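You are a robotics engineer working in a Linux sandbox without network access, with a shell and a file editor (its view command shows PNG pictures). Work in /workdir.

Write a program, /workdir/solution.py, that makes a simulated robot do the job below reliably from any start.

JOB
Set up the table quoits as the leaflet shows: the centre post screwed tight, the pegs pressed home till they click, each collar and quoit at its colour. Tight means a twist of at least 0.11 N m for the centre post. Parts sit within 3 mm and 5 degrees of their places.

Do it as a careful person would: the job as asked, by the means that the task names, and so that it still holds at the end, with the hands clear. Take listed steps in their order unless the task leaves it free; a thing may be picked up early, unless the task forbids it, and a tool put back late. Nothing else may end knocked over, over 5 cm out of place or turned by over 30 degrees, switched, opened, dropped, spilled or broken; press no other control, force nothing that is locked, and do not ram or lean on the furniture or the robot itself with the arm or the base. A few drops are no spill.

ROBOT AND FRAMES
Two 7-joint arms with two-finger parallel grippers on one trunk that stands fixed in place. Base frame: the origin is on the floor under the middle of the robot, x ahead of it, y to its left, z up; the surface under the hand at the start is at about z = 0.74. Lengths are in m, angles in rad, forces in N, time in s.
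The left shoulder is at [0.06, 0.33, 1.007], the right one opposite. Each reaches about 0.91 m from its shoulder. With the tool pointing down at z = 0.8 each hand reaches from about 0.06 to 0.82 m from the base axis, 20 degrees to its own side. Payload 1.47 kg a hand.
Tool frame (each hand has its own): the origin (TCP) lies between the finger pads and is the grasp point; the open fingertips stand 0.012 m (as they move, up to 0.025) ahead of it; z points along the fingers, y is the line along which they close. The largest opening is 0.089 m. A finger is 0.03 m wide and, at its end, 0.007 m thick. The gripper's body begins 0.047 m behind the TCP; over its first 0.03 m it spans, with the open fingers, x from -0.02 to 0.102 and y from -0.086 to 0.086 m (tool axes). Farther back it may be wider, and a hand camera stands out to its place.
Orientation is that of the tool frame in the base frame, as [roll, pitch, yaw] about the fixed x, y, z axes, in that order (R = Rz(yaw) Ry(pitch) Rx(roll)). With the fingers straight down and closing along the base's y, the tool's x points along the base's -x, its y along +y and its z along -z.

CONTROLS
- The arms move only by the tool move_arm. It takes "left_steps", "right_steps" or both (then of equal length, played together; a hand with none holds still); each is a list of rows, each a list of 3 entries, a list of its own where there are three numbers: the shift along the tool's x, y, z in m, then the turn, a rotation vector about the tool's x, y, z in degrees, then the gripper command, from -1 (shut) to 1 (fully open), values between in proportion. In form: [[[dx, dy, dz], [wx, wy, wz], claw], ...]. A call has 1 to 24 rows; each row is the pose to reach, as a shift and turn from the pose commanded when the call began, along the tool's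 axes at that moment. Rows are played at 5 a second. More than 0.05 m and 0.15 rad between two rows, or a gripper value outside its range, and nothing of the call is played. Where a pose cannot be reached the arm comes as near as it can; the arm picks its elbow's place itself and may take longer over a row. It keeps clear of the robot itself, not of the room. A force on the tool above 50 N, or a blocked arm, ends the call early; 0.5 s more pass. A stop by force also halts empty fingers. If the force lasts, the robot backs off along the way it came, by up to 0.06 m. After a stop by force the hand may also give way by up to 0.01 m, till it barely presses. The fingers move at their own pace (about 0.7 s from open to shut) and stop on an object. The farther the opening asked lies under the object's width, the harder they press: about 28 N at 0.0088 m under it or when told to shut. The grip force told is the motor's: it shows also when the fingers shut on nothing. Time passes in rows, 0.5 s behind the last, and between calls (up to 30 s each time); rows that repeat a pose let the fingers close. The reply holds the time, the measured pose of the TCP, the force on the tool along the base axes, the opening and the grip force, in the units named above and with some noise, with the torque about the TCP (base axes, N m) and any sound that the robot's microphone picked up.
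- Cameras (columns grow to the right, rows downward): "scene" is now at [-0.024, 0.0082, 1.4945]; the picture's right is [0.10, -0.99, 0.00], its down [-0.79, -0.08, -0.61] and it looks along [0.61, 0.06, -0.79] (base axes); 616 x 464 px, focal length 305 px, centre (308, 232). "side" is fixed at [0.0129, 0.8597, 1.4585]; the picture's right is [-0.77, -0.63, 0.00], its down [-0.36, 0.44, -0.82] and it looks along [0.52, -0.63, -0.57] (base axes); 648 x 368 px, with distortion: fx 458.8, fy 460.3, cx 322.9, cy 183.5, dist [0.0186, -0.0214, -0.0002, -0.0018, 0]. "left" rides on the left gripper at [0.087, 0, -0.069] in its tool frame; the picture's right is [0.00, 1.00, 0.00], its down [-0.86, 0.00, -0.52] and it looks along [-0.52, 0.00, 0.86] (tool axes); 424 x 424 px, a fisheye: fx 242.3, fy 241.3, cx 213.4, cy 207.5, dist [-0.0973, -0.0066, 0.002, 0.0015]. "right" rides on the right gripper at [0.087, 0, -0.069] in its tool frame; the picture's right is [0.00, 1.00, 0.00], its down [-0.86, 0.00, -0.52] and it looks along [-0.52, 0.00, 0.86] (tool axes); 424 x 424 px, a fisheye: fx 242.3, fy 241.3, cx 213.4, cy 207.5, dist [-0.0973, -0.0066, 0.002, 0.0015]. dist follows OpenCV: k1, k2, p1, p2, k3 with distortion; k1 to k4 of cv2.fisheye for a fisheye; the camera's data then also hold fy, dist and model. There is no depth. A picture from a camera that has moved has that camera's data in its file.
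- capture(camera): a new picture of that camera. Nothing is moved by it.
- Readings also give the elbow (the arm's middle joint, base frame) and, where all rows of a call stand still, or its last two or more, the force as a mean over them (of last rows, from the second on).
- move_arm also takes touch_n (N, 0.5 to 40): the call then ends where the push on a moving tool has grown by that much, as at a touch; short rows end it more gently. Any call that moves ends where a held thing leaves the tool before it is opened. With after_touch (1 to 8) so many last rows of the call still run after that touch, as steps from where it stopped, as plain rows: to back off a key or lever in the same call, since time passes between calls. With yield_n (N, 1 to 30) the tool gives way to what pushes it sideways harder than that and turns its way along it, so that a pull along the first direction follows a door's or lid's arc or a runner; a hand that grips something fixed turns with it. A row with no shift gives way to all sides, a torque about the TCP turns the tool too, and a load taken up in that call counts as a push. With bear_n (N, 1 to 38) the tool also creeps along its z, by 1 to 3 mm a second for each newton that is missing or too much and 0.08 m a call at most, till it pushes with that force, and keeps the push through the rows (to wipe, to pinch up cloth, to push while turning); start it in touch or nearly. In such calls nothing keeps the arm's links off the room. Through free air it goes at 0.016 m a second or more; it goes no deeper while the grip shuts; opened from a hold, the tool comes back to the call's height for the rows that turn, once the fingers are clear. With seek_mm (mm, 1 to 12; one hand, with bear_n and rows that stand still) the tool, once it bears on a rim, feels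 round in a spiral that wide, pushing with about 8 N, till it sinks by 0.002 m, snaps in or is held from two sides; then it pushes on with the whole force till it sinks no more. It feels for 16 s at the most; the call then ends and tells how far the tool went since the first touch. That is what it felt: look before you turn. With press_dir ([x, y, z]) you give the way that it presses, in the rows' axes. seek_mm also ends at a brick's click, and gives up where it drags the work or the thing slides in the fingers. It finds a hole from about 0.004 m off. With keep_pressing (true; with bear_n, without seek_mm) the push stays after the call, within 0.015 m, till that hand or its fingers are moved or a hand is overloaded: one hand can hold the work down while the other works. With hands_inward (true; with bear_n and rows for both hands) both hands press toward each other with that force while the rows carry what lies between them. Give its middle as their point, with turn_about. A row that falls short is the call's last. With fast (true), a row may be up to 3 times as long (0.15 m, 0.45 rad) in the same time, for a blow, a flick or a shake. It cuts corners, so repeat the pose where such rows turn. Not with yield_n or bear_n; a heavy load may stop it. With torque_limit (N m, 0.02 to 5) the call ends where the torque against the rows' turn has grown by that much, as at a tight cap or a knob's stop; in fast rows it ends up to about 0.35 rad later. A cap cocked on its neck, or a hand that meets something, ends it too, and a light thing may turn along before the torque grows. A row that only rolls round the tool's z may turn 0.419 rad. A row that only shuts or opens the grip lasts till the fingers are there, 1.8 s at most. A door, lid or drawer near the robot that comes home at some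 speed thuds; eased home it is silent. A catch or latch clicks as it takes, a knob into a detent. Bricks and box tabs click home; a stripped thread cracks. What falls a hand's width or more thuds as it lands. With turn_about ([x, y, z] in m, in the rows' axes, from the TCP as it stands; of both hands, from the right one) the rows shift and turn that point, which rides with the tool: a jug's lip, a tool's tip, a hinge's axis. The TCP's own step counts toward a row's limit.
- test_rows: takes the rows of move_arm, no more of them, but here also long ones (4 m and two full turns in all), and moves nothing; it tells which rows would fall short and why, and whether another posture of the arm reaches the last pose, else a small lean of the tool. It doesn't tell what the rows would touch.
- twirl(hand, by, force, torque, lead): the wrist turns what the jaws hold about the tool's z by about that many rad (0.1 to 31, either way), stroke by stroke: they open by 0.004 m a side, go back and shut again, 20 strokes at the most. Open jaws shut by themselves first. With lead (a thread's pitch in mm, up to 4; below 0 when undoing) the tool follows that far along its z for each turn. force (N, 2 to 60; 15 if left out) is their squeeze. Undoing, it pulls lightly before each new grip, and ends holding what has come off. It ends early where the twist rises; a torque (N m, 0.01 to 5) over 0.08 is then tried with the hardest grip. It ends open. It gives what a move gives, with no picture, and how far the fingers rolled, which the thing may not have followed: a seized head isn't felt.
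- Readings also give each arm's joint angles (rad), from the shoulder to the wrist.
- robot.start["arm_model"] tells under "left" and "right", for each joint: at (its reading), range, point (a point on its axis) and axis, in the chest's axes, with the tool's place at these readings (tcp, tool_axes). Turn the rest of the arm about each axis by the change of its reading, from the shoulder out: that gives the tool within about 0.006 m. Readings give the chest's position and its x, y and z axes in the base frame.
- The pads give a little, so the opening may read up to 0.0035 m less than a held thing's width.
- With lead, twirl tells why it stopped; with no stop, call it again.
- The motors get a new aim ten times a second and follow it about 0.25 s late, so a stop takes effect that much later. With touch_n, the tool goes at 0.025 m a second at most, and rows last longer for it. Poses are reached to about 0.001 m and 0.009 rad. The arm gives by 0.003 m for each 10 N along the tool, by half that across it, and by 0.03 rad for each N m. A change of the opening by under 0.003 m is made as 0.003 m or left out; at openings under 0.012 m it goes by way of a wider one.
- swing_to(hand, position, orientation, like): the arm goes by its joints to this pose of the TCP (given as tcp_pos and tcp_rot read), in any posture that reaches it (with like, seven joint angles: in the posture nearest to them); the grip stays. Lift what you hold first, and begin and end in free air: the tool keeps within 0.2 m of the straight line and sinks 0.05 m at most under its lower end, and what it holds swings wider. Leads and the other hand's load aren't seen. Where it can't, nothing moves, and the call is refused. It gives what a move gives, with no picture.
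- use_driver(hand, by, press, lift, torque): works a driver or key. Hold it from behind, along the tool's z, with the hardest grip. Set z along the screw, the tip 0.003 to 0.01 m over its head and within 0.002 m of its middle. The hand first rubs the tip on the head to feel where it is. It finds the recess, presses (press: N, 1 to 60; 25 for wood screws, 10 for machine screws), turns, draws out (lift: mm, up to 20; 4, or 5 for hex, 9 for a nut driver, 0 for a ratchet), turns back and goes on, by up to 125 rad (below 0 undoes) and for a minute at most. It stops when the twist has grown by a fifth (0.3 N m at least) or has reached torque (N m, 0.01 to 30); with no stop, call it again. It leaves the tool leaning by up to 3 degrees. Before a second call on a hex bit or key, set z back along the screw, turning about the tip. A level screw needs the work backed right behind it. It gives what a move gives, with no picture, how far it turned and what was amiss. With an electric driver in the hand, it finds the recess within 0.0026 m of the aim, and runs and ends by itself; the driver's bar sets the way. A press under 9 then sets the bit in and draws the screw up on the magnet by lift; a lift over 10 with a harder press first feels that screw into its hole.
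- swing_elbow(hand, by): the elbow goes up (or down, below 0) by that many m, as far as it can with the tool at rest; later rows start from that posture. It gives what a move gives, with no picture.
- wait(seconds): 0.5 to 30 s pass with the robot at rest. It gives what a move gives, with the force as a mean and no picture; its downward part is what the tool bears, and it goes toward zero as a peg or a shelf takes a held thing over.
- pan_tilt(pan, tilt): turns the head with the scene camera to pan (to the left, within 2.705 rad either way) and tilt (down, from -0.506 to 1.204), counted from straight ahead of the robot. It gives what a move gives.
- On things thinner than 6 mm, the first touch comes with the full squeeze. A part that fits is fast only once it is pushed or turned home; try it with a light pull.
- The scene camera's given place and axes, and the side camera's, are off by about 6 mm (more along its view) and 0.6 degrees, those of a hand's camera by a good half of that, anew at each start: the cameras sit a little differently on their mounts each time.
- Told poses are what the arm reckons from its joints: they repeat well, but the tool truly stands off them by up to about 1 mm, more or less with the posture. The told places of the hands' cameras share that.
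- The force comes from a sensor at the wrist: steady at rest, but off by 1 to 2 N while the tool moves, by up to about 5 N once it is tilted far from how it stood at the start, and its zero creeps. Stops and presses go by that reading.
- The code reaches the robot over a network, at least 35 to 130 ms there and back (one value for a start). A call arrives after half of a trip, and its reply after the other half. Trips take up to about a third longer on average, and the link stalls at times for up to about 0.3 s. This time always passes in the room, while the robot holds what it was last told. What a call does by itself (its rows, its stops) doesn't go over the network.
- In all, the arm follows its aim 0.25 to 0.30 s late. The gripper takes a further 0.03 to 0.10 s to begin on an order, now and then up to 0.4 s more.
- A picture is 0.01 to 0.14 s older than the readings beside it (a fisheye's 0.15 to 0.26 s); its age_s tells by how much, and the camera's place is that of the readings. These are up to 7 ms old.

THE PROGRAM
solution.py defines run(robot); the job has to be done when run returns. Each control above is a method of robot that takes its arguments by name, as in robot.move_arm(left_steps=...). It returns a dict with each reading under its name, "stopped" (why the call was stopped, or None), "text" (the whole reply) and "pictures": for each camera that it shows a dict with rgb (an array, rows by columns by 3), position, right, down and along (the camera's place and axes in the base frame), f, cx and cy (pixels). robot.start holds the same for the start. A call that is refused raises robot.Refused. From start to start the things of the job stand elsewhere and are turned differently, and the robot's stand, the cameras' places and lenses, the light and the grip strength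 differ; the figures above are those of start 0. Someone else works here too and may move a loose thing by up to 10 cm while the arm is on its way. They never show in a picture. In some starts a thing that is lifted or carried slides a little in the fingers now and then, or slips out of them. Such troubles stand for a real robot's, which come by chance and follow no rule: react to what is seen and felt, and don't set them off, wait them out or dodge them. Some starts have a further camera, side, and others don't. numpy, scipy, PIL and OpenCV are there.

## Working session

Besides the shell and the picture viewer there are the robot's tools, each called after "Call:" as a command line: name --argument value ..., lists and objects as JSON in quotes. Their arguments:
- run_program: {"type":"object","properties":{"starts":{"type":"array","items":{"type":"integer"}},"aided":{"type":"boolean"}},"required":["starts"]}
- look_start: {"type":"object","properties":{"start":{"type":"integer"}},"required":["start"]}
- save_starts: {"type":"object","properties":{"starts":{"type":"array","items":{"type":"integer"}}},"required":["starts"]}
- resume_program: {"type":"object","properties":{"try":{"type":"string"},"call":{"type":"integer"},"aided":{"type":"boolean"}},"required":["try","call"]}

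Start 0 reads:
t: 0.0
left_tcp_pos: [0.3625, 0.1485, 1.1287]
left_tcp_rot: [-3.142, -0.002, 3.142]
left_force: [0.1, 0.0, 0.0]
left_torque: [0.0, 0.01, 0.0]
left_gripper_width: 0.0888
left_gripper_force: 0.1
left_joint angles: [1.084, -0.443, -0.4, 1.963, -0.168, 1.592, -2.426]
left_elbow: [0.04, 0.4121, 1.292]
right_tcp_pos: [0.4423, -0.1373, 1.0461]
right_tcp_rot: [3.14, 0.0, 3.14]
right_force: [0.0, 0.0, 0.1]
right_torque: [0.0, 0.0, 0.01]
right_gripper_width: 0.0888
right_gripper_force: 0.1
right_joint angles: [1.049, -0.204, -0.529, 2.0, -0.105, 1.319, -2.583]
right_elbow: [0.075, -0.3561, 1.3033]
chest position: [-0.0, -0.0001, 1.0071]
chest axes: [[1.0, 0.0, 0.0], [0.0, 1.0, 0.0], [0.0, 0.0, 1.0]]
head pan, tilt: [0.105, 0.913]
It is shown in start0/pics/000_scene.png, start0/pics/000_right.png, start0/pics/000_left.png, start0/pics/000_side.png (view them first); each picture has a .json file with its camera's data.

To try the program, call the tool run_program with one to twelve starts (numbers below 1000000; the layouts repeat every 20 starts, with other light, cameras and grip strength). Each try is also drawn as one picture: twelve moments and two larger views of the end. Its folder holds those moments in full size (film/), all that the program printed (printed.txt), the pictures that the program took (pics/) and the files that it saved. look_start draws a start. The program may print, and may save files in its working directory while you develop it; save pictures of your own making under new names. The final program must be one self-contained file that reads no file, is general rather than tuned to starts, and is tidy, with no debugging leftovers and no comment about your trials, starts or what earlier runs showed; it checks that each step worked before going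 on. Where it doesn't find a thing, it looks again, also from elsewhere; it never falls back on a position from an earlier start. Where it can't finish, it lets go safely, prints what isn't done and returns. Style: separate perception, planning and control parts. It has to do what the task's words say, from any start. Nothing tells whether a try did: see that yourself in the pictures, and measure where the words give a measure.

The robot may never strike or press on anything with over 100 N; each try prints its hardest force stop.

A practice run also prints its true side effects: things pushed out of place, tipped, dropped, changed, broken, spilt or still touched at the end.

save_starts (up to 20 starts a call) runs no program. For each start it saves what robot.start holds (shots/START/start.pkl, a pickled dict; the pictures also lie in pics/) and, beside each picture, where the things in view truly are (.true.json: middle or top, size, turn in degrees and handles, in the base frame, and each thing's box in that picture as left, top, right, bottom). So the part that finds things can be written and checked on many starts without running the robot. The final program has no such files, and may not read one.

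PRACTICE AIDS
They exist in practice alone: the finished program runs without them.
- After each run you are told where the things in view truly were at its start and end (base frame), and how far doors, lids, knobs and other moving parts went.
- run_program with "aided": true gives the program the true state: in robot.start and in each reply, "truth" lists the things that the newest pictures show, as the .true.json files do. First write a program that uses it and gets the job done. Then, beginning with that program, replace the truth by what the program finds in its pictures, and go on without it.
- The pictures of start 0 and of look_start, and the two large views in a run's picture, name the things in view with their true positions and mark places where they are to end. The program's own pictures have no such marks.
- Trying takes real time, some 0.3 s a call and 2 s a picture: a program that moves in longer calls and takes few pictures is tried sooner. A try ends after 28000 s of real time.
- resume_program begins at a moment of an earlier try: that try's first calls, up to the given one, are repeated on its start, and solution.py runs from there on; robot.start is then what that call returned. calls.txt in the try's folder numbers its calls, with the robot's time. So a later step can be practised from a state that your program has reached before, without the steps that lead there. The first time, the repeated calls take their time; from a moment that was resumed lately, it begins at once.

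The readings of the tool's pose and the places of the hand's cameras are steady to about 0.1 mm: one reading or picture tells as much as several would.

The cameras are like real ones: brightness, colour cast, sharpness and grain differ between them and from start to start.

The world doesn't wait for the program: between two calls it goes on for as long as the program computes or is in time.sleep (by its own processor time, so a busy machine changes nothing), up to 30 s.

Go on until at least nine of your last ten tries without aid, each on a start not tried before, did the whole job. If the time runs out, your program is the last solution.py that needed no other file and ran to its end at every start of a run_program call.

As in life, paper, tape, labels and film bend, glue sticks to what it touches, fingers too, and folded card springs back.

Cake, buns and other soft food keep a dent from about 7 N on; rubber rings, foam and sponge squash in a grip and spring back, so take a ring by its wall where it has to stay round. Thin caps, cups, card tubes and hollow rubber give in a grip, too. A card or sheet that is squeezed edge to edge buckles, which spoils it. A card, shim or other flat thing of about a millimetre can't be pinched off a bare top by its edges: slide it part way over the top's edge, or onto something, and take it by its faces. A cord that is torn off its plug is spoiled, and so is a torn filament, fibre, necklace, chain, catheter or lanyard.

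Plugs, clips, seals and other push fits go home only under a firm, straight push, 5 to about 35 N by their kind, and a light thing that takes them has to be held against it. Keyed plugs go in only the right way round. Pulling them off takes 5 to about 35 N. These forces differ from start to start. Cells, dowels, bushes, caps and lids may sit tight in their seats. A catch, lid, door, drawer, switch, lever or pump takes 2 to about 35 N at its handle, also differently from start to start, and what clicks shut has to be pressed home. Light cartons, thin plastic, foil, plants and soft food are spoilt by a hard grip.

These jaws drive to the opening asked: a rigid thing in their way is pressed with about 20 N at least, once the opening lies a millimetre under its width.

```bash
cd /workdir; ls -laR . | head -60; nproc; free -g; python3 -V; python3 -c "import cv2, numpy, scipy; print(cv2.__version__, numpy.__version__, scipy.__version__)"; for f in start0/pics/*.json; do echo $f; cat $f; echo; done
```

```text
.:
total 16
drwxr-xr-x  4 agent agent 4096 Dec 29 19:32 .
drwxr-xr-x 22 root  root  4096 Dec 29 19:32 ..
drwxr-xr-x  2 agent agent 4096 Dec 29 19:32 pics
drwxr-xr-x  3 agent agent 4096 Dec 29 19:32 start0

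./pics:
total 8
drwxr-xr-x 2 agent agent 4096 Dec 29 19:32 .
drwxr-xr-x 4 agent agent 4096 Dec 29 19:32 ..

./start0:
total 12
drwxr-xr-x 3 agent agent 4096 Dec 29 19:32 .
drwxr-xr-x 4 agent agent 4096 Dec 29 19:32 ..
drwxr-xr-x 2 agent agent 4096 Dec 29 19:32 pics

./start0/pics:
total 1304
drwxr-xr-x 2 agent agent   4096 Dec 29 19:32 .
drwxr-xr-x 3 agent agent   4096 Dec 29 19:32 ..
-rw-r--r-- 1 agent agent    271 Jan  1  1970 000_left.json
-rw-r--r-- 1 agent agent 270012 Jan  1  1970 000_left.png
-rw-r--r-- 1 agent agent    273 Jan  1  1970 000_right.json
-rw-r--r-- 1 agent agent 276001 Jan  1  1970 000_right.png
-rw-r--r-- 1 agent agent    197 Jan  1  1970 000_scene.json
-rw-r--r-- 1 agent agent 399696 Jan  1  1970 000_scene.png
-rw-r--r-- 1 agent agent    277 Jan  1  1970 000_side.json
-rw-r--r-- 1 agent agent 357695 Jan  1  1970 000_side.png
2
               total        used        free      shared  buff/cache   available
Mem:               3           0           3           0           0           3
Swap:              0           0           0
Python 3.13.15
4.12.0 2.3.5 1.16.1
start0/pics/000_left.json
{"position": [0.2763, 0.1484, 1.1982], "right": [-0.0012, 1.0, -0.0013], "down": [0.8566, 0.0017, 0.516], "along": [0.516, -0.0005, -0.8566], "f": 242.3, "cx": 213.4, "cy": 207.5, "fy": 241.3, "dist": [-0.0973, -0.0066, 0.002, 0.0015], "model": "fisheye", "age_s": 0.212}
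start0/pics/000_right.json
{"position": [0.3557, -0.1376, 1.1152], "right": [0.0015, 1.0, 0.0005], "down": [0.8557, -0.0016, 0.5176], "along": [0.5176, -0.0003, -0.8557], "f": 242.3, "cx": 213.4, "cy": 207.5, "fy": 241.3, "dist": [-0.0973, -0.0066, 0.002, 0.0015], "model": "fisheye", "age_s": 0.216}
start0/pics/000_scene.json
{"position": [-0.024, 0.0082, 1.4945], "right": [0.1047, -0.9945, 0.0], "down": [-0.7865, -0.0828, -0.612], "along": [0.6086, 0.0641, -0.7909], "f": 305.1, "cx": 308.0, "cy": 232.0, "age_s": 0.039}
start0/pics/000_side.json
{"position": [0.0129, 0.8597, 1.4585], "right": [-0.774, -0.6332, 0.0], "down": [-0.3633, 0.4441, -0.819], "along": [0.5186, -0.6339, -0.5738], "f": 458.8, "cx": 322.9, "cy": 183.5, "fy": 460.3, "dist": [0.0186, -0.0214, -0.0002, -0.0018, 0], "model": "radial", "age_s": 0.041}
```

View /workdir/start0/pics/000_scene.png

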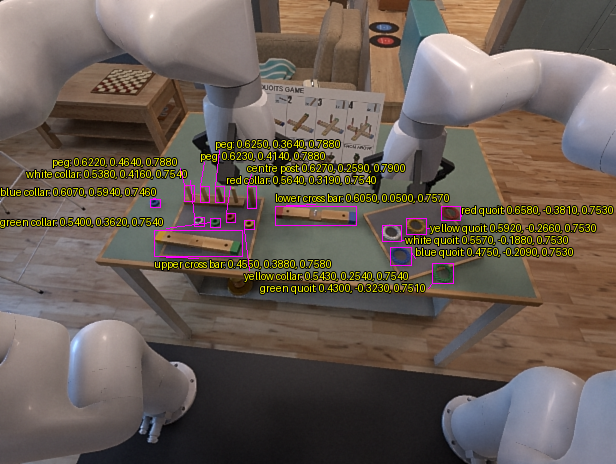

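View /workdir/start0/pics/000_right.png

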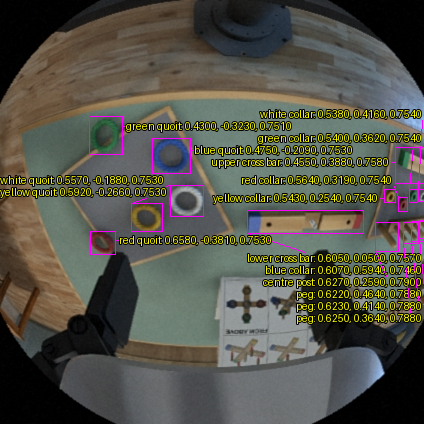

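View /workdir/start0/pics/000_left.png

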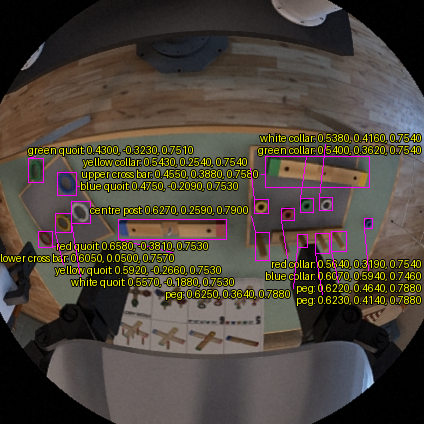

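View /workdir/start0/pics/000_side.png

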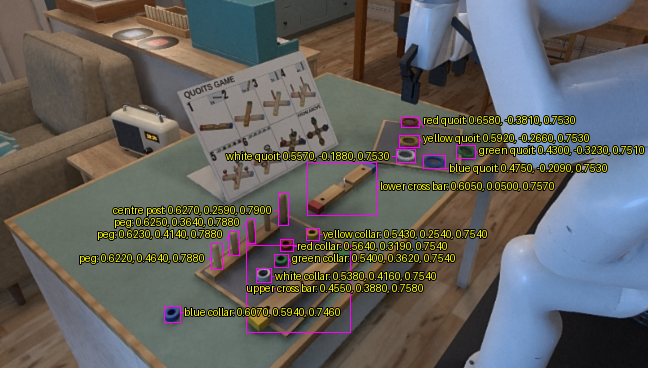

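Call:
save_starts --starts '[0,1,2,3,4,5,6,7,8,9,10,11,12,13,14,15,16,17,18,19]'

```text
shots/0: start.pkl, pics/000_scene.true.json, pics/000_right.true.json, pics/000_left.true.json, pics/000_side.true.json
shots/1: start.pkl, pics/000_scene.true.json, pics/000_right.true.json, pics/000_left.true.json, pics/000_side.true.json
shots/2: start.pkl, pics/000_scene.true.json, pics/000_right.true.json, pics/000_left.true.json, pics/000_side.true.json
shots/3: start.pkl, pics/000_scene.true.json, pics/000_right.true.json, pics/000_left.true.json, pics/000_side.true.json
shots/4: start.pkl, pics/000_scene.true.json, pics/000_right.true.json, pics/000_left.true.json, pics/000_side.true.json
shots/5: start.pkl, pics/000_scene.true.json, pics/000_right.true.json, pics/000_left.true.json, pics/000_side.true.json
shots/6: start.pkl, pics/000_scene.true.json, pics/000_right.true.json, pics/000_left.true.json, pics/000_side.true.json
shots/7: start.pkl, pics/000_scene.true.json, pics/000_right.true.json, pics/000_left.true.json, pics/000_side.true.json
shots/8: start.pkl, pics/000_scene.true.json, pics/000_right.true.json, pics/000_left.true.json, pics/000_side.true.json
shots/9: start.pkl, pics/000_scene.true.json, pics/000_right.true.json, pics/000_left.true.json, pics/000_side.true.json
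shots/10: start.pkl, pics/000_scene.true.json, pics/000_right.true.json, pics/000_left.true.json, pics/000_side.true.json
shots/11: start.pkl, pics/000_scene.true.json, pics/000_right.true.json, pics/000_left.true.json, pics/000_side.true.json
shots/12: start.pkl, pics/000_scene.true.json, pics/000_right.true.json, pics/000_left.true.json, pics/000_side.true.json
shots/13: start.pkl, pics/000_scene.true.json, pics/000_right.true.json, pics/000_left.true.json, pics/000_side.true.json
shots/14: start.pkl, pics/000_scene.true.json, pics/000_right.true.json, pics/000_left.true.json, pics/000_side.true.json
shots/15: start.pkl, pics/000_scene.true.json, pics/000_right.true.json, pics/000_left.true.json, pics/000_side.true.json
shots/16: start.pkl, pics/000_scene.true.json, pics/000_right.true.json, pics/000_left.true.json, pics/000_side.true.json
shots/17: start.pkl, pics/000_scene.true.json, pics/000_right.true.json, pics/000_left.true.json, pics/000_side.true.json
shots/18: start.pkl, pics/000_scene.true.json, pics/000_right.true.json, pics/000_left.true.json, pics/000_side.true.json
shots/19: start.pkl, pics/000_scene.true.json, pics/000_right.true.json, pics/000_left.true.json, pics/000_side.true.json
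```

Call:
look_start --start 1

```text
t: 0.0
left_tcp_pos: [0.4409, 0.6784, 1.0049]
left_tcp_rot: [-3.142, 0.0, -3.14]
left_force: [-0.1, 0.0, 0.0]
left_torque: [-0.01, -0.01, 0.0]
left_gripper_width: 0.0888
left_gripper_force: 0.1
left_joint angles: [-0.492, 0.138, -0.265, 1.77, 0.038, 1.237, 2.374]
left_elbow: [0.1329, 0.3851, 1.29]
right_tcp_pos: [0.431, -0.1679, 1.0254]
right_tcp_rot: [3.141, 0.0, -3.14]
right_force: [0.1, 0.1, -0.1]
right_torque: [-0.01, 0.02, 0.0]
right_gripper_width: 0.0888
right_gripper_force: 0.0
right_joint angles: [1.442, -0.417, -0.876, 2.119, -0.326, 1.314, -2.447]
right_elbow: [0.0891, -0.422, 1.289]
chest position: [-0.0001, -0.0001, 1.007]
chest axes: [[1.0, 0.0004, 0.0], [-0.0004, 1.0, 0.0], [0.0, 0.0, 1.0]]
head pan, tilt: [-0.079, 0.841]
pictures: runs/002_start1/pics/000_scene.png, runs/002_start1/pics/000_right.png, runs/002_start1/pics/000_left.png, runs/002_start1/pics/000_side.png
```

```bash
cd /workdir; ls shots/0 shots/0/pics; cat shots/0/pics/000_scene.true.json; echo; python3 -c "
import pickle
d=pickle.load(open('shots/0/start.pkl','rb'))
for k,v in d.items():
    if k=='pictures':
        for c,p in v.items(): print(c,{a:(b if a!='rgb' else b.shape) for a,b in p.items()})
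    else: print(k,':',v)
"
```

```text
shots/0:
pics
start.pkl

shots/0/pics:
000_left.json
000_left.png
000_left.true.json
000_right.json
000_right.png
000_right.true.json
000_scene.json
000_scene.png
000_scene.true.json
000_side.json
000_side.png
000_side.true.json
{"time_s": 0.0, "things": [{"name": "lower cross bar", "centre": [0.605, 0.05, 0.757], "size": [0.256, 0.036, 0.034], "yaw": -90.0, "tilt": 0, "foot_top_z": [0.74, 0.774], "box": [275, 206, 356, 225]}, {"name": "upper cross bar", "centre": [0.455, 0.388, 0.758], "size": [0.256, 0.036, 0.02], "yaw": -94.0, "tilt": 0, "foot_top_z": [0.748, 0.768], "box": [154, 230, 242, 256]}, {"name": "red collar", "centre": [0.564, 0.319, 0.754], "size": [0.029, 0.029, 0.013], "yaw": -171.0, "tilt": 0, "foot_top_z": [0.748, 0.761], "box": [226, 213, 235, 222]}, {"name": "red quoit", "centre": [0.658, -0.381, 0.753], "size": [0.059, 0.056, 0.011], "yaw": -100.0, "tilt": 0, "foot_top_z": [0.748, 0.759], "box": [441, 206, 460, 220]}, {"name": "blue collar", "centre": [0.607, 0.594, 0.746], "size": [0.029, 0.029, 0.013], "yaw": -118.0, "tilt": 0, "foot_top_z": [0.74, 0.753], "box": [150, 199, 160, 207]}, {"name": "blue quoit", "centre": [0.475, -0.209, 0.753], "size": [0.059, 0.056, 0.011], "yaw": -51.0, "tilt": 0, "foot_top_z": [0.748, 0.759], "box": [390, 247, 411, 265]}, {"name": "yellow collar", "centre": [0.543, 0.254, 0.754], "size": [0.029, 0.029, 0.013], "yaw": -88.0, "tilt": 0, "foot_top_z": [0.748, 0.761], "box": [244, 220, 254, 229]}, {"name": "yellow quoit", "centre": [0.592, -0.266, 0.753], "size": [0.059, 0.056, 0.011], "yaw": -66.0, "tilt": 0, "foot_top_z": [0.748, 0.759], "box": [406, 218, 426, 234]}, {"name": "green collar", "centre": [0.54, 0.362, 0.754], "size": [0.029, 0.029, 0.013], "yaw": -88.0, "tilt": 0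, "foot_top_z": [0.748, 0.761], "box": [210, 218, 220, 227]}, {"name": "green quoit", "centre": [0.43, -0.323, 0.751], "size": [0.059, 0.056, 0.011], "yaw": -94.0, "tilt": 12, "foot_top_z": [0.737, 0.765], "box": [432, 263, 453, 283]}, {"name": "white collar", "centre": [0.538, 0.416, 0.754], "size": [0.029, 0.029, 0.013], "yaw": -88.0, "tilt": 0, "foot_top_z": [0.748, 0.761], "box": [194, 217, 204, 226]}, {"name": "white quoit", "centre": [0.557, -0.188, 0.753], "size": [0.059, 0.056, 0.011], "yaw": -66.0, "tilt": 0, "foot_top_z": [0.748, 0.759], "box": [382, 225, 401, 241]}, {"name": "centre post", "centre": [0.627, 0.259, 0.79], "size": [0.018, 0.018, 0.084], "yaw": -88.0, "tilt": 0, "foot_top_z": [0.748, 0.832], "box": [247, 186, 256, 208]}, {"name": "peg", "centre": [0.622, 0.464, 0.788], "size": [0.014, 0.014, 0.074], "yaw": -88.0, "tilt": 0, "foot_top_z": [0.751, 0.825], "box": [184, 185, 194, 201]}, {"name": "peg", "centre": [0.623, 0.414, 0.788], "size": [0.014, 0.014, 0.074], "yaw": -88.0, "tilt": 0, "foot_top_z": [0.751, 0.825], "box": [200, 186, 209, 202]}, {"name": "peg", "centre": [0.625, 0.364, 0.788], "size": [0.014, 0.014, 0.074], "yaw": -88.0, "tilt": 0, "foot_top_z": [0.751, 0.825], "box": [215, 186, 224, 202]}]}
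stopped : None
text : t: 0.0
left_tcp_pos: [0.3625, 0.1485, 1.1287]
left_tcp_rot: [-3.142, -0.002, 3.142]
left_force: [0.1, 0.0, 0.0]
left_torque: [0.0, 0.01, 0.0]
left_gripper_width: 0.0888
left_gripper_force: 0.1
left_joint angles: [1.084, -0.443, -0.4, 1.963, -0.168, 1.592, -2.426]
left_elbow: [0.04, 0.4121, 1.292]
right_tcp_pos: [0.4423, -0.1373, 1.0461]
right_tcp_rot: [3.14, 0.0, 3.14]
right_force: [0.0, 0.0, 0.1]
right_torque: [0.0, 0.0, 0.01]
right_gripper_width: 0.0888
right_gripper_force: 0.1
right_joint angles: [1.049, -0.204, -0.529, 2.0, -0.105, 1.319, -2.583]
right_elbow: [0.075, -0.3561, 1.3033]
chest position: [-0.0, -0.0001, 1.0071]
chest axes: [[1.0, 0.0, 0.0], [0.0, 1.0, 0.0], [0.0, 0.0, 1.0]]
head pan, tilt: [0.105, 0.913]
t : 0.0
left_tcp_pos : [0.3625, 0.1485, 1.1287]
left_tcp_rot : [-3.142, -0.002, 3.142]
left_force : [0.1, 0.0, 0.0]
left_torque : [0.0, 0.01, 0.0]
left_gripper_width : 0.0888
left_gripper_force : 0.1
left_joint angles : [1.084, -0.443, -0.4, 1.963, -0.168, 1.592, -2.426]
left_elbow : [0.04, 0.4121, 1.292]
right_tcp_pos : [0.4423, -0.1373, 1.0461]
right_tcp_rot : [3.14, 0.0, 3.14]
right_force : [0.0, 0.0, 0.1]
right_torque : [0.0, 0.0, 0.01]
right_gripper_width : 0.0888
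right_gripper_force : 0.1
right_joint angles : [1.049, -0.204, -0.529, 2.0, -0.105, 1.319, -2.583]
right_elbow : [0.075, -0.3561, 1.3033]
chest position : [-0.0, -0.0001, 1.0071]
chest axes : [[1.0, 0.0, 0.0], [0.0, 1.0, 0.0], [0.0, 0.0, 1.0]]
head pan, tilt : [0.105, 0.913]
scene {'position': array([-0.024 ,  0.0082,  1.4945]), 'right': array([ 0.1047, -0.9945,  0.    ]), 'down': array([-0.7865, -0.0828, -0.612 ]), 'along': array([ 0.6086,  0.0641, -0.7909]), 'f': 305.1, 'cx': 308.0, 'cy': 232.0, 'age_s': 0.039, 'rgb': (464, 616, 3)}
right {'position': array([ 0.3557, -0.1376,  1.1152]), 'right': array([1.5e-03, 1.0e+00, 5.0e-04]), 'down': array([ 0.8557, -0.0016,  0.5176]), 'along': array([ 5.176e-01, -3.000e-04, -8.557e-01]), 'f': 242.3, 'cx': 213.4, 'cy': 207.5, 'fy': 241.3, 'dist': array([-0.0973, -0.0066,  0.002 ,  0.0015]), 'model': 'fisheye', 'age_s': 0.216, 'rgb': (424, 424, 3)}
left {'position': array([0.2763, 0.1484, 1.1982]), 'right': array([-0.0012,  1.    , -0.0013]), 'down': array([0.8566, 0.0017, 0.516 ]), 'along': array([ 5.160e-01, -5.000e-04, -8.566e-01]), 'f': 242.3, 'cx': 213.4, 'cy': 207.5, 'fy': 241.3, 'dist': array([-0.0973, -0.0066,  0.002 ,  0.0015]), 'model': 'fisheye', 'age_s': 0.212, 'rgb': (424, 424, 3)}
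side {'position': array([0.0129, 0.8597, 1.4585]), 'right': array([-0.774 , -0.6332,  0.    ]), 'down': array([-0.3633,  0.4441, -0.819 ]), 'along': array([ 0.5186, -0.6339, -0.5738]), 'f': 458.8, 'cx': 322.9, 'cy': 183.5, 'fy': 460.3, 'dist': array([ 0.0186, -0.0214, -0.0002, -0.0018,  0.    ]), 'model': 'radial', 'age_s': 0.041, 'rgb': (368, 648, 3)}
arm_model : {'left': {'at': [1.08402, -0.44384, -0.40055, 1.96315, -0.16755, 1.59209, -2.42548], 'range': [[-3.05433, 3.05433], [-2.02458, 2.05949], [-3.05433, 3.05433], [-0.05236, 3.15905], [-3.05433, 3.05433], [-1.65806, 3.10669], [-3.05433, 3.05433]], 'point': [[0.06, 0.33, 0.0], [0.06, 0.33, 0.0], [0.0011, 0.4412, 0.2646], [0.0397, 0.4122, 0.2854], [0.3055, 0.1984, 0.3687], [0.3055, 0.1984, 0.3687], [0.3627, 0.1486, 0.2716]], 'axis': [[0.0, 0.0, -1.0], [0.8838, 0.4678, 0.0], [0.2009, -0.3795, -0.9031], [0.6492, 0.742, -0.1674], [-0.7547, 0.6557, -0.0202], [0.6559, 0.7549, -0.0006], [0.0013, -0.0003, 1.0]], 'slides': [False, False, False, False, False, False, False], 'tcp': [0.3625, 0.1486, 0.1218], 'tool_axes': [[-1.0, -0.0007, 0.0013], [-0.0007, 1.0, 0.0003], [-0.0013, 0.0003, -1.0]]}, 'right': {'at': [1.04912, -0.20508, -0.52814, 2.0005, -0.10472, 1.31877, -2.58379], 'range': [[-3.05433, 3.05433], [-2.02458, 2.05949], [-3.05433, 3.05433], [-0.05236, 3.15905], [-3.05433, 3.05433], [-1.65806, 3.10669], [-3.05433, 3.05433]], 'point': [[0.06, -0.33, 0.0], [0.06, -0.33, 0.0], [0.0303, -0.3817, 0.2869], [0.0753, -0.3564, 0.2961], [0.3776, -0.178, 0.2858], [0.3776, -0.178, 0.2858], [0.4422, -0.1377, 0.189]], 'axis': [[0.0, 0.0, 1.0], [-0.867, 0.4984, 0.0], [-0.1015, -0.1765, 0.979], [-0.5029, 0.8582, 0.1026], [0.8226, 0.5117, -0.2479], [-0.5279, 0.8493, 0.0014], [0.0005, 0.0019, -1.0]], 'slides': [False, False, False, False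, False, False, False], 'tcp': [0.4423, -0.1374, 0.0392], 'tool_axes': [[-1.0, 0.0017, -0.0005], [0.0017, 1.0, 0.0019], [0.0005, 0.0019, -1.0]]}}
```

View /workdir/runs/002_start1/pics/000_scene.png

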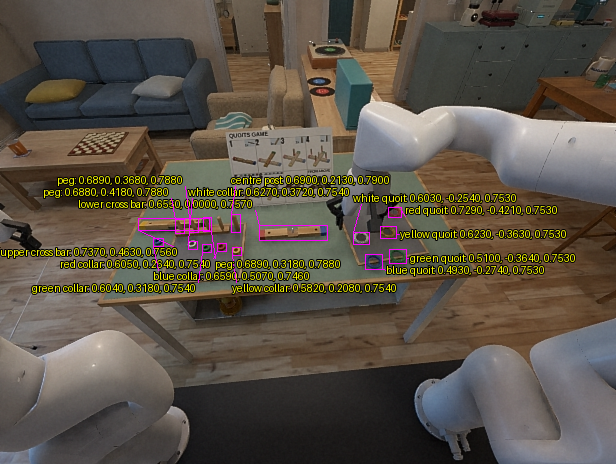

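```bash
cd /workdir; cat > tab.py <<'E'
import json,glob,pickle,sys
for s in range(20):
    d=pickle.load(open(f'shots/{s}/start.pkl','rb'))
    print('== start',s,list(d['pictures'].keys()),'L',d['left_tcp_pos'],d['left_tcp_rot'],'R',d['right_tcp_pos'],d['right_tcp_rot'],d['head pan, tilt'],d['chest position'])
    seen={}
    for f in glob.glob(f'shots/{s}/pics/*.true.json'):
        for t in json.load(open(f))['things']:
            seen[(t['name'],tuple(t['centre']))]=t
    print('; '.join(f"{k[0].replace(' cross bar','').replace('collar','C').replace('quoit','Q')} {t['centre'][0]:.3f},{t['centre'][1]:.3f},{t['centre'][2]:.3f} y{t['yaw']:.0f}"+(f" T{t['tilt']}" if t['tilt'] else '') for k,t in sorted(seen.items(),key=lambda kv:kv[0][0].split()[-1]+kv[0][0])))
    if s==0: sizes={}
    for k,t in seen.items(): sizes.setdefault(k[0].split()[-1] if 'bar' not in k[0] else k[0],set()).add(tuple(t['size']))
print(sizes)
E
python3 tab.py
```

```text
== start 0 ['scene', 'right', 'left', 'side'] L [0.3625, 0.1485, 1.1287] [-3.142, -0.002, 3.142] R [0.4423, -0.1373, 1.0461] [3.14, 0.0, 3.14] [0.105, 0.913] [-0.0, -0.0001, 1.0071]
lower 0.605,0.050,0.757 y-90; upper 0.455,0.388,0.758 y-94; blue C 0.607,0.594,0.746 y-118; green C 0.540,0.362,0.754 y-88; red C 0.564,0.319,0.754 y-171; white C 0.538,0.416,0.754 y-88; yellow C 0.543,0.254,0.754 y-88; peg 0.622,0.464,0.788 y-88; peg 0.623,0.414,0.788 y-88; peg 0.625,0.364,0.788 y-88; centre post 0.627,0.259,0.790 y-88; blue Q 0.475,-0.209,0.753 y-51; green Q 0.430,-0.323,0.751 y-94 T12; red Q 0.658,-0.381,0.753 y-100; white Q 0.557,-0.188,0.753 y-66; yellow Q 0.592,-0.266,0.753 y-66
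== start 1 ['scene', 'right', 'left', 'side'] L [0.4409, 0.6784, 1.0049] [-3.142, 0.0, -3.14] R [0.431, -0.1679, 1.0254] [3.141, 0.0, -3.14] [-0.079, 0.841] [-0.0001, -0.0001, 1.007]
lower 0.655,0.000,0.757 y-90; upper 0.737,0.463,0.756 y-92 T16; blue C 0.659,0.507,0.746 y-65; green C 0.604,0.318,0.754 y-90; red C 0.605,0.264,0.754 y-90; white C 0.627,0.372,0.754 y28; yellow C 0.582,0.208,0.754 y-113; peg 0.688,0.418,0.788 y-90; peg 0.689,0.368,0.788 y-90; peg 0.689,0.318,0.788 y-90; centre post 0.690,0.213,0.790 y-90; blue Q 0.493,-0.274,0.753 y-95; green Q 0.510,-0.364,0.753 y-139; red Q 0.729,-0.421,0.753 y-8; white Q 0.603,-0.254,0.753 y96; yellow Q 0.623,-0.363,0.753 y-82
== start 2 ['scene', 'right', 'left', 'side'] L [0.2859, 0.6611, 1.0729] [3.141, 0.0, -3.14] R [0.3893, -0.042, 1.0868] [3.141, 0.0, 3.141] [0.185, 0.855] [0.0003, 0.0, 1.0069]
lower 0.655,0.150,0.757 y-90; upper 0.512,0.483,0.758 y-100; blue C 0.571,0.684,0.746 y123; green C 0.595,0.468,0.754 y-100; red C 0.586,0.415,0.754 y-100; white C 0.605,0.521,0.754 y-100; yellow C 0.576,0.361,0.754 y-100; peg 0.697,0.551,0.788 y-100; peg 0.688,0.502,0.788 y-100; peg 0.679,0.453,0.788 y-100; centre post 0.660,0.349,0.790 y-100; blue Q 0.557,-0.085,0.753 y-29; green Q 0.531,-0.204,0.753 y-52; red Q 0.631,-0.277,0.753 y76; white Q 0.694,-0.067,0.753 y128; yellow Q 0.655,-0.186,0.753 y-22
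== start 3 ['scene', 'right', 'left', 'side'] L [0.3145, 0.6394, 1.089] [-3.141, 0.0, 3.142] R [0.3711, -0.1254, 1.0832] [3.142, 0.0, 3.141] [0.211, 0.693] [-0.0, -0.0, 1.007]
lower 0.655,0.100,0.757 y-90; upper 0.530,0.407,0.758 y-88; blue C 0.601,0.592,0.746 y-9; green C 0.615,0.410,0.754 y-88; red C 0.586,0.361,0.754 y30; white C 0.641,0.460,0.754 y-121; yellow C 0.645,0.298,0.754 y-61; peg 0.697,0.512,0.788 y-88; peg 0.699,0.463,0.788 y-88; peg 0.700,0.413,0.788 y-88; centre post 0.704,0.308,0.790 y-88; blue Q 0.475,-0.174,0.753 y-74; green Q 0.535,-0.253,0.753 y-81; red Q 0.618,-0.367,0.753 y-52 T17; white Q 0.586,-0.145,0.753 y8; yellow Q 0.632,-0.228,0.753 y54
== start 4 ['scene', 'right', 'left', 'side'] L [0.4142, 0.2072, 1.0825] [-3.137, 0.002, -3.135] R [0.3725, -0.1209, 1.0889] [-3.142, 0.0, 3.141] [0.166, 0.908] [0.0001, 0.0003, 1.0069]
lower 0.605,0.050,0.757 y-90; upper 0.437,0.391,0.756 y-105 T9; blue C 0.636,0.573,0.746 y79; green C 0.583,0.361,0.754 y-97; red C 0.577,0.307,0.754 y-97; white C 0.590,0.415,0.754 y-97; yellow C 0.571,0.254,0.754 y-97; peg 0.680,0.450,0.788 y-97; peg 0.674,0.401,0.788 y-97; peg 0.668,0.351,0.788 y-97; centre post 0.655,0.247,0.790 y-97; blue Q 0.515,-0.180,0.753 y-89; green Q 0.430,-0.205,0.751 y40 T11; red Q 0.587,-0.358,0.753 y-46; white Q 0.605,-0.179,0.753 y-89; yellow Q 0.606,-0.264,0.753 y-89
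== start 5 ['scene', 'right', 'left', 'side'] L [0.3787, 0.2659, 1.126] [3.138, 0.002, -3.14] R [0.4841, -0.1023, 1.0424] [-3.141, 0.002, 3.14] [0.12, 0.869] [-0.0001, -0.0002, 1.0069]
lower 0.655,0.100,0.757 y-90; upper 0.471,0.402,0.756 y-93 T15; blue C 0.592,0.542,0.754 y-73; green C 0.614,0.415,0.754 y-90; red C 0.651,0.360,0.754 y-126; white C 0.614,0.469,0.754 y-90; yellow C 0.637,0.286,0.754 y86; peg 0.699,0.514,0.788 y-90; peg 0.699,0.464,0.788 y-90; peg 0.699,0.414,0.788 y-90; centre post 0.699,0.309,0.790 y-90; blue Q 0.529,-0.139,0.753 y105; green Q 0.500,-0.248,0.753 y-40; red Q 0.671,-0.302,0.753 y-8; white Q 0.677,-0.132,0.753 y117; yellow Q 0.649,-0.217,0.753 y-92
== start 6 ['scene', 'right', 'left', 'side'] L [0.3083, 0.6441, 1.0569] [-3.142, 0.0, -3.141] R [0.4474, -0.1202, 1.0383] [3.141, 0.0, -3.142] [0.234, 1.021] [0.0, -0.0001, 1.0068]
lower 0.605,0.100,0.757 y-90; upper 0.475,0.415,0.758 y-90; blue C 0.506,0.595,0.746 y39; green C 0.560,0.415,0.754 y-90; red C 0.560,0.361,0.754 y-90; white C 0.560,0.469,0.754 y-90; yellow C 0.604,0.307,0.754 y150; peg 0.645,0.515,0.788 y-90; peg 0.645,0.465,0.788 y-90; peg 0.645,0.415,0.788 y-90; centre post 0.645,0.310,0.790 y-90; blue Q 0.495,-0.104,0.753 y24; green Q 0.404,-0.208,0.750 y-126 T11; red Q 0.640,-0.392,0.745 y91; white Q 0.589,-0.102,0.753 y37; yellow Q 0.603,-0.231,0.753 y3
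== start 7 ['scene', 'right', 'left', 'side'] L [0.3971, 0.2377, 1.1037] [3.141, 0.002, 3.141] R [0.4437, -0.1308, 1.03] [3.141, 0.0, 3.14] [0.065, 0.901] [-0.0002, 0.0, 1.007]
lower 0.605,0.050,0.757 y-90; upper 0.438,0.380,0.758 y-97; blue C 0.623,0.572,0.746 y-174; green C 0.573,0.371,0.754 y156; red C 0.601,0.312,0.754 y-20; white C 0.560,0.419,0.754 y-90; yellow C 0.603,0.247,0.754 y158; peg 0.645,0.465,0.788 y-90; peg 0.645,0.415,0.788 y-90; peg 0.645,0.365,0.788 y-90; centre post 0.645,0.260,0.790 y-90; blue Q 0.487,-0.273,0.753 y77; green Q 0.456,-0.359,0.753 y95; red Q 0.593,-0.389,0.753 y-160; white Q 0.619,-0.216,0.753 y-30; yellow Q 0.581,-0.294,0.753 y-93
== start 8 ['scene', 'right', 'left', 'side'] L [0.4017, 0.231, 1.0946] [3.14, 0.002, -3.138] R [0.4798, -0.0985, 1.0723] [3.141, 0.0, 3.142] [0.187, 0.913] [0.0001, -0.0002, 1.0072]
lower 0.605,0.100,0.757 y-90; upper 0.437,0.508,0.758 y103; blue C 0.632,0.609,0.746 y-86; green C 0.542,0.415,0.754 y-95; red C 0.537,0.361,0.754 y-95; white C 0.546,0.469,0.754 y-95; yellow C 0.502,0.287,0.754 y-131; peg 0.635,0.507,0.788 y-95; peg 0.631,0.458,0.788 y-95; peg 0.627,0.408,0.788 y-95; centre post 0.618,0.303,0.790 y-95; blue Q 0.487,-0.121,0.753 y142; green Q 0.429,-0.248,0.753 y76; red Q 0.536,-0.326,0.753 y135; white Q 0.575,-0.104,0.753 y75; yellow Q 0.603,-0.205,0.753 y-86
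== start 9 ['scene', 'right', 'left', 'side'] L [0.3341, 0.6216, 1.0875] [-3.142, -0.002, -3.14] R [0.3732, -0.1182, 1.0685] [-3.142, 0.0, 3.141] [0.124, 0.944] [0.0001, -0.0001, 1.007]
lower 0.605,0.050,0.757 y-90; upper 0.580,0.581,0.750 y-2; blue C 0.501,0.459,0.754 y-144; green C 0.521,0.358,0.754 y-153; red C 0.602,0.336,0.754 y93; white C 0.585,0.404,0.754 y-17; yellow C 0.574,0.230,0.754 y46; peg 0.634,0.457,0.788 y-87; peg 0.637,0.408,0.788 y-87; peg 0.640,0.358,0.788 y-87; centre post 0.646,0.253,0.790 y-87; blue Q 0.492,-0.166,0.753 y-179; green Q 0.489,-0.256,0.753 y17; red Q 0.633,-0.412,0.751 y126 T12; white Q 0.622,-0.157,0.753 y-77; yellow Q 0.611,-0.303,0.753 y124
== start 10 ['scene', 'right', 'left', 'side'] L [0.3118, 0.6415, 1.042] [-3.14, 0.0, -3.141] R [0.3838, -0.0777, 1.0693] [3.141, 0.0, -3.141] [-0.005, 0.653] [-0.0002, -0.0001, 1.007]
lower 0.705,0.100,0.757 y-90; upper 0.824,0.433,0.750 y-90; blue C 0.749,0.638,0.746 y-44; green C 0.648,0.432,0.754 y-83; red C 0.655,0.378,0.754 y-83; white C 0.597,0.473,0.754 y-106; yellow C 0.662,0.325,0.754 y-83; peg 0.720,0.542,0.788 y-83; peg 0.726,0.492,0.788 y-83; peg 0.732,0.443,0.788 y-83; centre post 0.746,0.339,0.790 y-83; blue Q 0.589,-0.142,0.753 y-78; green Q 0.585,-0.252,0.753 y36; red Q 0.702,-0.371,0.753 y29; white Q 0.755,-0.170,0.753 y-38; yellow Q 0.699,-0.266,0.753 y-111
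== start 11 ['scene', 'right', 'left', 'side'] L [0.3165, 0.6377, 1.1097] [-3.141, 0.0, -3.141] R [0.3766, -0.1088, 1.0644] [3.14, 0.0, 3.14] [0.164, 0.878] [-0.0001, 0.0, 1.0069]
lower 0.655,0.100,0.757 y-90; upper 0.534,0.442,0.758 y115; blue C 0.733,0.609,0.746 y179; green C 0.632,0.407,0.754 y-89; red C 0.650,0.355,0.754 y80; white C 0.649,0.458,0.754 y-34; yellow C 0.675,0.286,0.754 y-104; peg 0.714,0.509,0.788 y-89; peg 0.715,0.459,0.788 y-89; peg 0.717,0.409,0.788 y-89; centre post 0.719,0.304,0.790 y-89; blue Q 0.453,-0.132,0.752 y103 T13; green Q 0.497,-0.283,0.753 y-173; red Q 0.643,-0.345,0.753 y-42; white Q 0.607,-0.151,0.753 y-79; yellow Q 0.649,-0.237,0.753 y-63
== start 12 ['scene', 'right', 'left', 'side'] L [0.3626, 0.2876, 1.0981] [3.141, -0.002, 3.142] R [0.38, -0.0943, 1.0976] [3.142, 0.0, -3.141] [0.159, 0.901] [0.0001, 0.0001, 1.0071]
lower 0.605,0.150,0.757 y-90; upper 0.432,0.467,0.758 y103; blue C 0.577,0.660,0.746 y-61; green C 0.548,0.460,0.754 y-145; red C 0.560,0.411,0.754 y-90; white C 0.560,0.519,0.754 y-90; yellow C 0.560,0.357,0.754 y-90; peg 0.645,0.565,0.788 y-90; peg 0.645,0.515,0.788 y-90; peg 0.645,0.465,0.788 y-90; centre post 0.645,0.360,0.790 y-90; blue Q 0.460,-0.078,0.753 y46; green Q 0.476,-0.186,0.753 y-167; red Q 0.527,-0.384,0.745 y177; white Q 0.595,-0.066,0.753 y-96; yellow Q 0.602,-0.201,0.753 y-83
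== start 13 ['scene', 'right', 'left', 'side'] L [0.4398, 0.1448, 1.025] [-3.14, -0.002, -3.138] R [0.4022, -0.2298, 1.0695] [3.14, 0.002, -3.14] [0.037, 0.901] [-0.0001, -0.0001, 1.0069]
lower 0.605,-0.050,0.757 y-90; upper 0.467,0.290,0.758 y98; blue C 0.608,0.485,0.746 y-36; green C 0.568,0.263,0.754 y-94; red C 0.605,0.212,0.754 y-74; white C 0.603,0.306,0.754 y82; yellow C 0.594,0.150,0.754 y-76; peg 0.660,0.357,0.788 y-94; peg 0.656,0.307,0.788 y-94; peg 0.652,0.257,0.788 y-94; centre post 0.644,0.152,0.790 y-94; blue Q 0.506,-0.250,0.753 y-175; green Q 0.480,-0.428,0.753 y-90; red Q 0.730,-0.437,0.745 y124; white Q 0.602,-0.284,0.753 y-94; yellow Q 0.578,-0.424,0.753 y162
== start 14 ['scene', 'right', 'left', 'side'] L [0.3317, 0.6241, 1.0648] [-3.14, 0.0, 3.141] R [0.4386, -0.1478, 1.0416] [-3.142, 0.0, -3.141] [0.229, 1.018] [-0.0, -0.0, 1.007]
lower 0.605,0.050,0.757 y-90; upper 0.800,0.492,0.750 y118; blue C 0.507,0.584,0.746 y-126; green C 0.582,0.366,0.754 y-98; red C 0.540,0.313,0.754 y-93; white C 0.545,0.421,0.754 y-93; yellow C 0.476,0.245,0.754 y158; peg 0.632,0.463,0.788 y-93; peg 0.630,0.413,0.788 y-93; peg 0.627,0.363,0.788 y-93; centre post 0.622,0.258,0.790 y-93; blue Q 0.474,-0.201,0.753 y157; green Q 0.431,-0.309,0.750 y-51 T9; red Q 0.651,-0.356,0.753 y-156; white Q 0.621,-0.164,0.753 y-120; yellow Q 0.559,-0.284,0.753 y79
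== start 15 ['scene', 'right', 'left', 'side'] L [0.3597, 0.5968, 1.095] [3.138, 0.004, -3.14] R [0.3616, -0.1514, 1.1236] [-3.142, -0.001, -3.142] [0.052, 0.932] [0.0001, -0.0, 1.007]
lower 0.605,0.000,0.757 y-90; upper 0.475,0.315,0.758 y-90; blue C 0.578,0.457,0.752 y104 T27; green C 0.560,0.315,0.754 y-90; red C 0.590,0.258,0.754 y0; white C 0.600,0.370,0.754 y-136; yellow C 0.560,0.207,0.754 y-90; peg 0.645,0.415,0.788 y-90; peg 0.645,0.365,0.788 y-90; peg 0.645,0.315,0.788 y-90; centre post 0.645,0.210,0.790 y-90; blue Q 0.491,-0.270,0.753 y147; green Q 0.486,-0.369,0.753 y-46; red Q 0.618,-0.452,0.753 y-6; white Q 0.629,-0.254,0.753 y-101; yellow Q 0.613,-0.338,0.753 y-101
== start 16 ['scene', 'right', 'left', 'side'] L [0.3432, 0.613, 1.0284] [-3.142, 0.0, -3.142] R [0.4378, -0.1503, 1.0698] [-3.142, 0.0, -3.142] [0.051, 0.913] [0.0, -0.0002, 1.007]
lower 0.605,0.050,0.757 y-90; upper 0.463,0.395,0.758 y-96; blue C 0.594,0.478,0.754 y-76; green C 0.613,0.358,0.754 y170; red C 0.629,0.301,0.754 y-116; white C 0.540,0.384,0.754 y45; yellow C 0.645,0.239,0.754 y-167; peg 0.668,0.464,0.788 y-86; peg 0.672,0.415,0.788 y-86; peg 0.675,0.365,0.788 y-86; centre post 0.683,0.260,0.790 y-86; blue Q 0.434,-0.188,0.753 y110 T16; green Q 0.453,-0.337,0.753 y39; red Q 0.550,-0.478,0.745 y177; white Q 0.612,-0.199,0.753 y-58; yellow Q 0.586,-0.296,0.753 y-97
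== start 17 ['scene', 'right', 'left', 'side'] L [0.4106, 0.2139, 1.0249] [-3.141, 0.002, -3.14] R [0.365, -0.1429, 1.1112] [3.141, 0.0, 3.142] [0.133, 0.88] [0.0, 0.0, 1.007]
lower 0.655,0.100,0.757 y-90; upper 0.511,0.498,0.758 y74; blue C 0.699,0.599,0.746 y-142; green C 0.659,0.405,0.754 y9; red C 0.610,0.361,0.754 y-90; white C 0.610,0.469,0.754 y-90; yellow C 0.627,0.283,0.754 y-46; peg 0.695,0.515,0.788 y-90; peg 0.695,0.465,0.788 y-90; peg 0.695,0.415,0.788 y-90; centre post 0.695,0.310,0.790 y-90; blue Q 0.513,-0.153,0.753 y-82; green Q 0.473,-0.267,0.753 y13; red Q 0.575,-0.405,0.745 y-49; white Q 0.634,-0.107,0.753 y-139; yellow Q 0.614,-0.225,0.753 y-82
== start 18 ['scene', 'right', 'left', 'side'] L [0.4293, 0.1712, 1.0745] [3.14, 0.0, 3.14] R [0.4063, -0.2219, 1.1034] [-3.142, 0.0, 3.142] [-0.072, 0.878] [-0.0001, 0.0001, 1.007]
lower 0.605,0.000,0.757 y-90; upper 0.770,0.393,0.750 y-75; blue C 0.609,0.505,0.746 y17; green C 0.606,0.312,0.754 y-110; red C 0.560,0.261,0.754 y-90; white C 0.552,0.352,0.754 y-162; yellow C 0.584,0.195,0.754 y171; peg 0.645,0.415,0.788 y-90; peg 0.645,0.365,0.788 y-90; peg 0.645,0.315,0.788 y-90; centre post 0.645,0.210,0.790 y-90; blue Q 0.515,-0.203,0.753 y-14; green Q 0.491,-0.305,0.753 y-89; red Q 0.514,-0.506,0.745 y-133; white Q 0.621,-0.210,0.753 y-49; yellow Q 0.581,-0.294,0.753 y-89
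== start 19 ['scene', 'right', 'left', 'side'] L [0.3139, 0.6396, 1.0647] [3.141, 0.0, 3.141] R [0.3823, -0.0847, 1.0658] [-3.142, 0.0, -3.14] [0.065, 0.916] [0.0, -0.0, 1.0071]
lower 0.655,0.100,0.757 y-90; upper 0.448,0.242,0.750 y93; blue C 0.620,0.655,0.746 y142; green C 0.636,0.409,0.754 y-86; red C 0.563,0.365,0.754 y-56; white C 0.610,0.469,0.754 y-90; yellow C 0.591,0.299,0.754 y3; peg 0.695,0.515,0.788 y-90; peg 0.695,0.465,0.788 y-90; peg 0.695,0.415,0.788 y-90; centre post 0.695,0.310,0.790 y-90; blue Q 0.488,-0.125,0.753 y-72; green Q 0.467,-0.257,0.753 y-70 T15; red Q 0.639,-0.381,0.752 y155 T15; white Q 0.588,-0.141,0.753 y56; yellow Q 0.656,-0.241,0.753 y-165
{'lower cross bar': {(0.256, 0.036, 0.034)}, 'upper cross bar': {(0.256, 0.036, 0.02)}, 'collar': {(0.029, 0.029, 0.013)}, 'quoit': {(0.059, 0.056, 0.011)}, 'post': {(0.018, 0.018, 0.084)}, 'peg': {(0.014, 0.014, 0.074)}}
```

```bash
cd /workdir; python3 -c "
from PIL import Image
import pickle
ims=[Image.fromarray(pickle.load(open(f'shots/{s}/start.pkl','rb'))['pictures']['scene']['rgb']) for s in range(20)]
for k in range(2):
    W=Image.new('RGB',(616*3,300*4))
    for i,im in enumerate(ims[k*10:k*10+10]):
        W.paste(im.crop((0,50,616,350)),((i%3)*616,(i//3)*300))
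    W.save(f'pics/all{k}.png')
"
```

```text
(no output)
```

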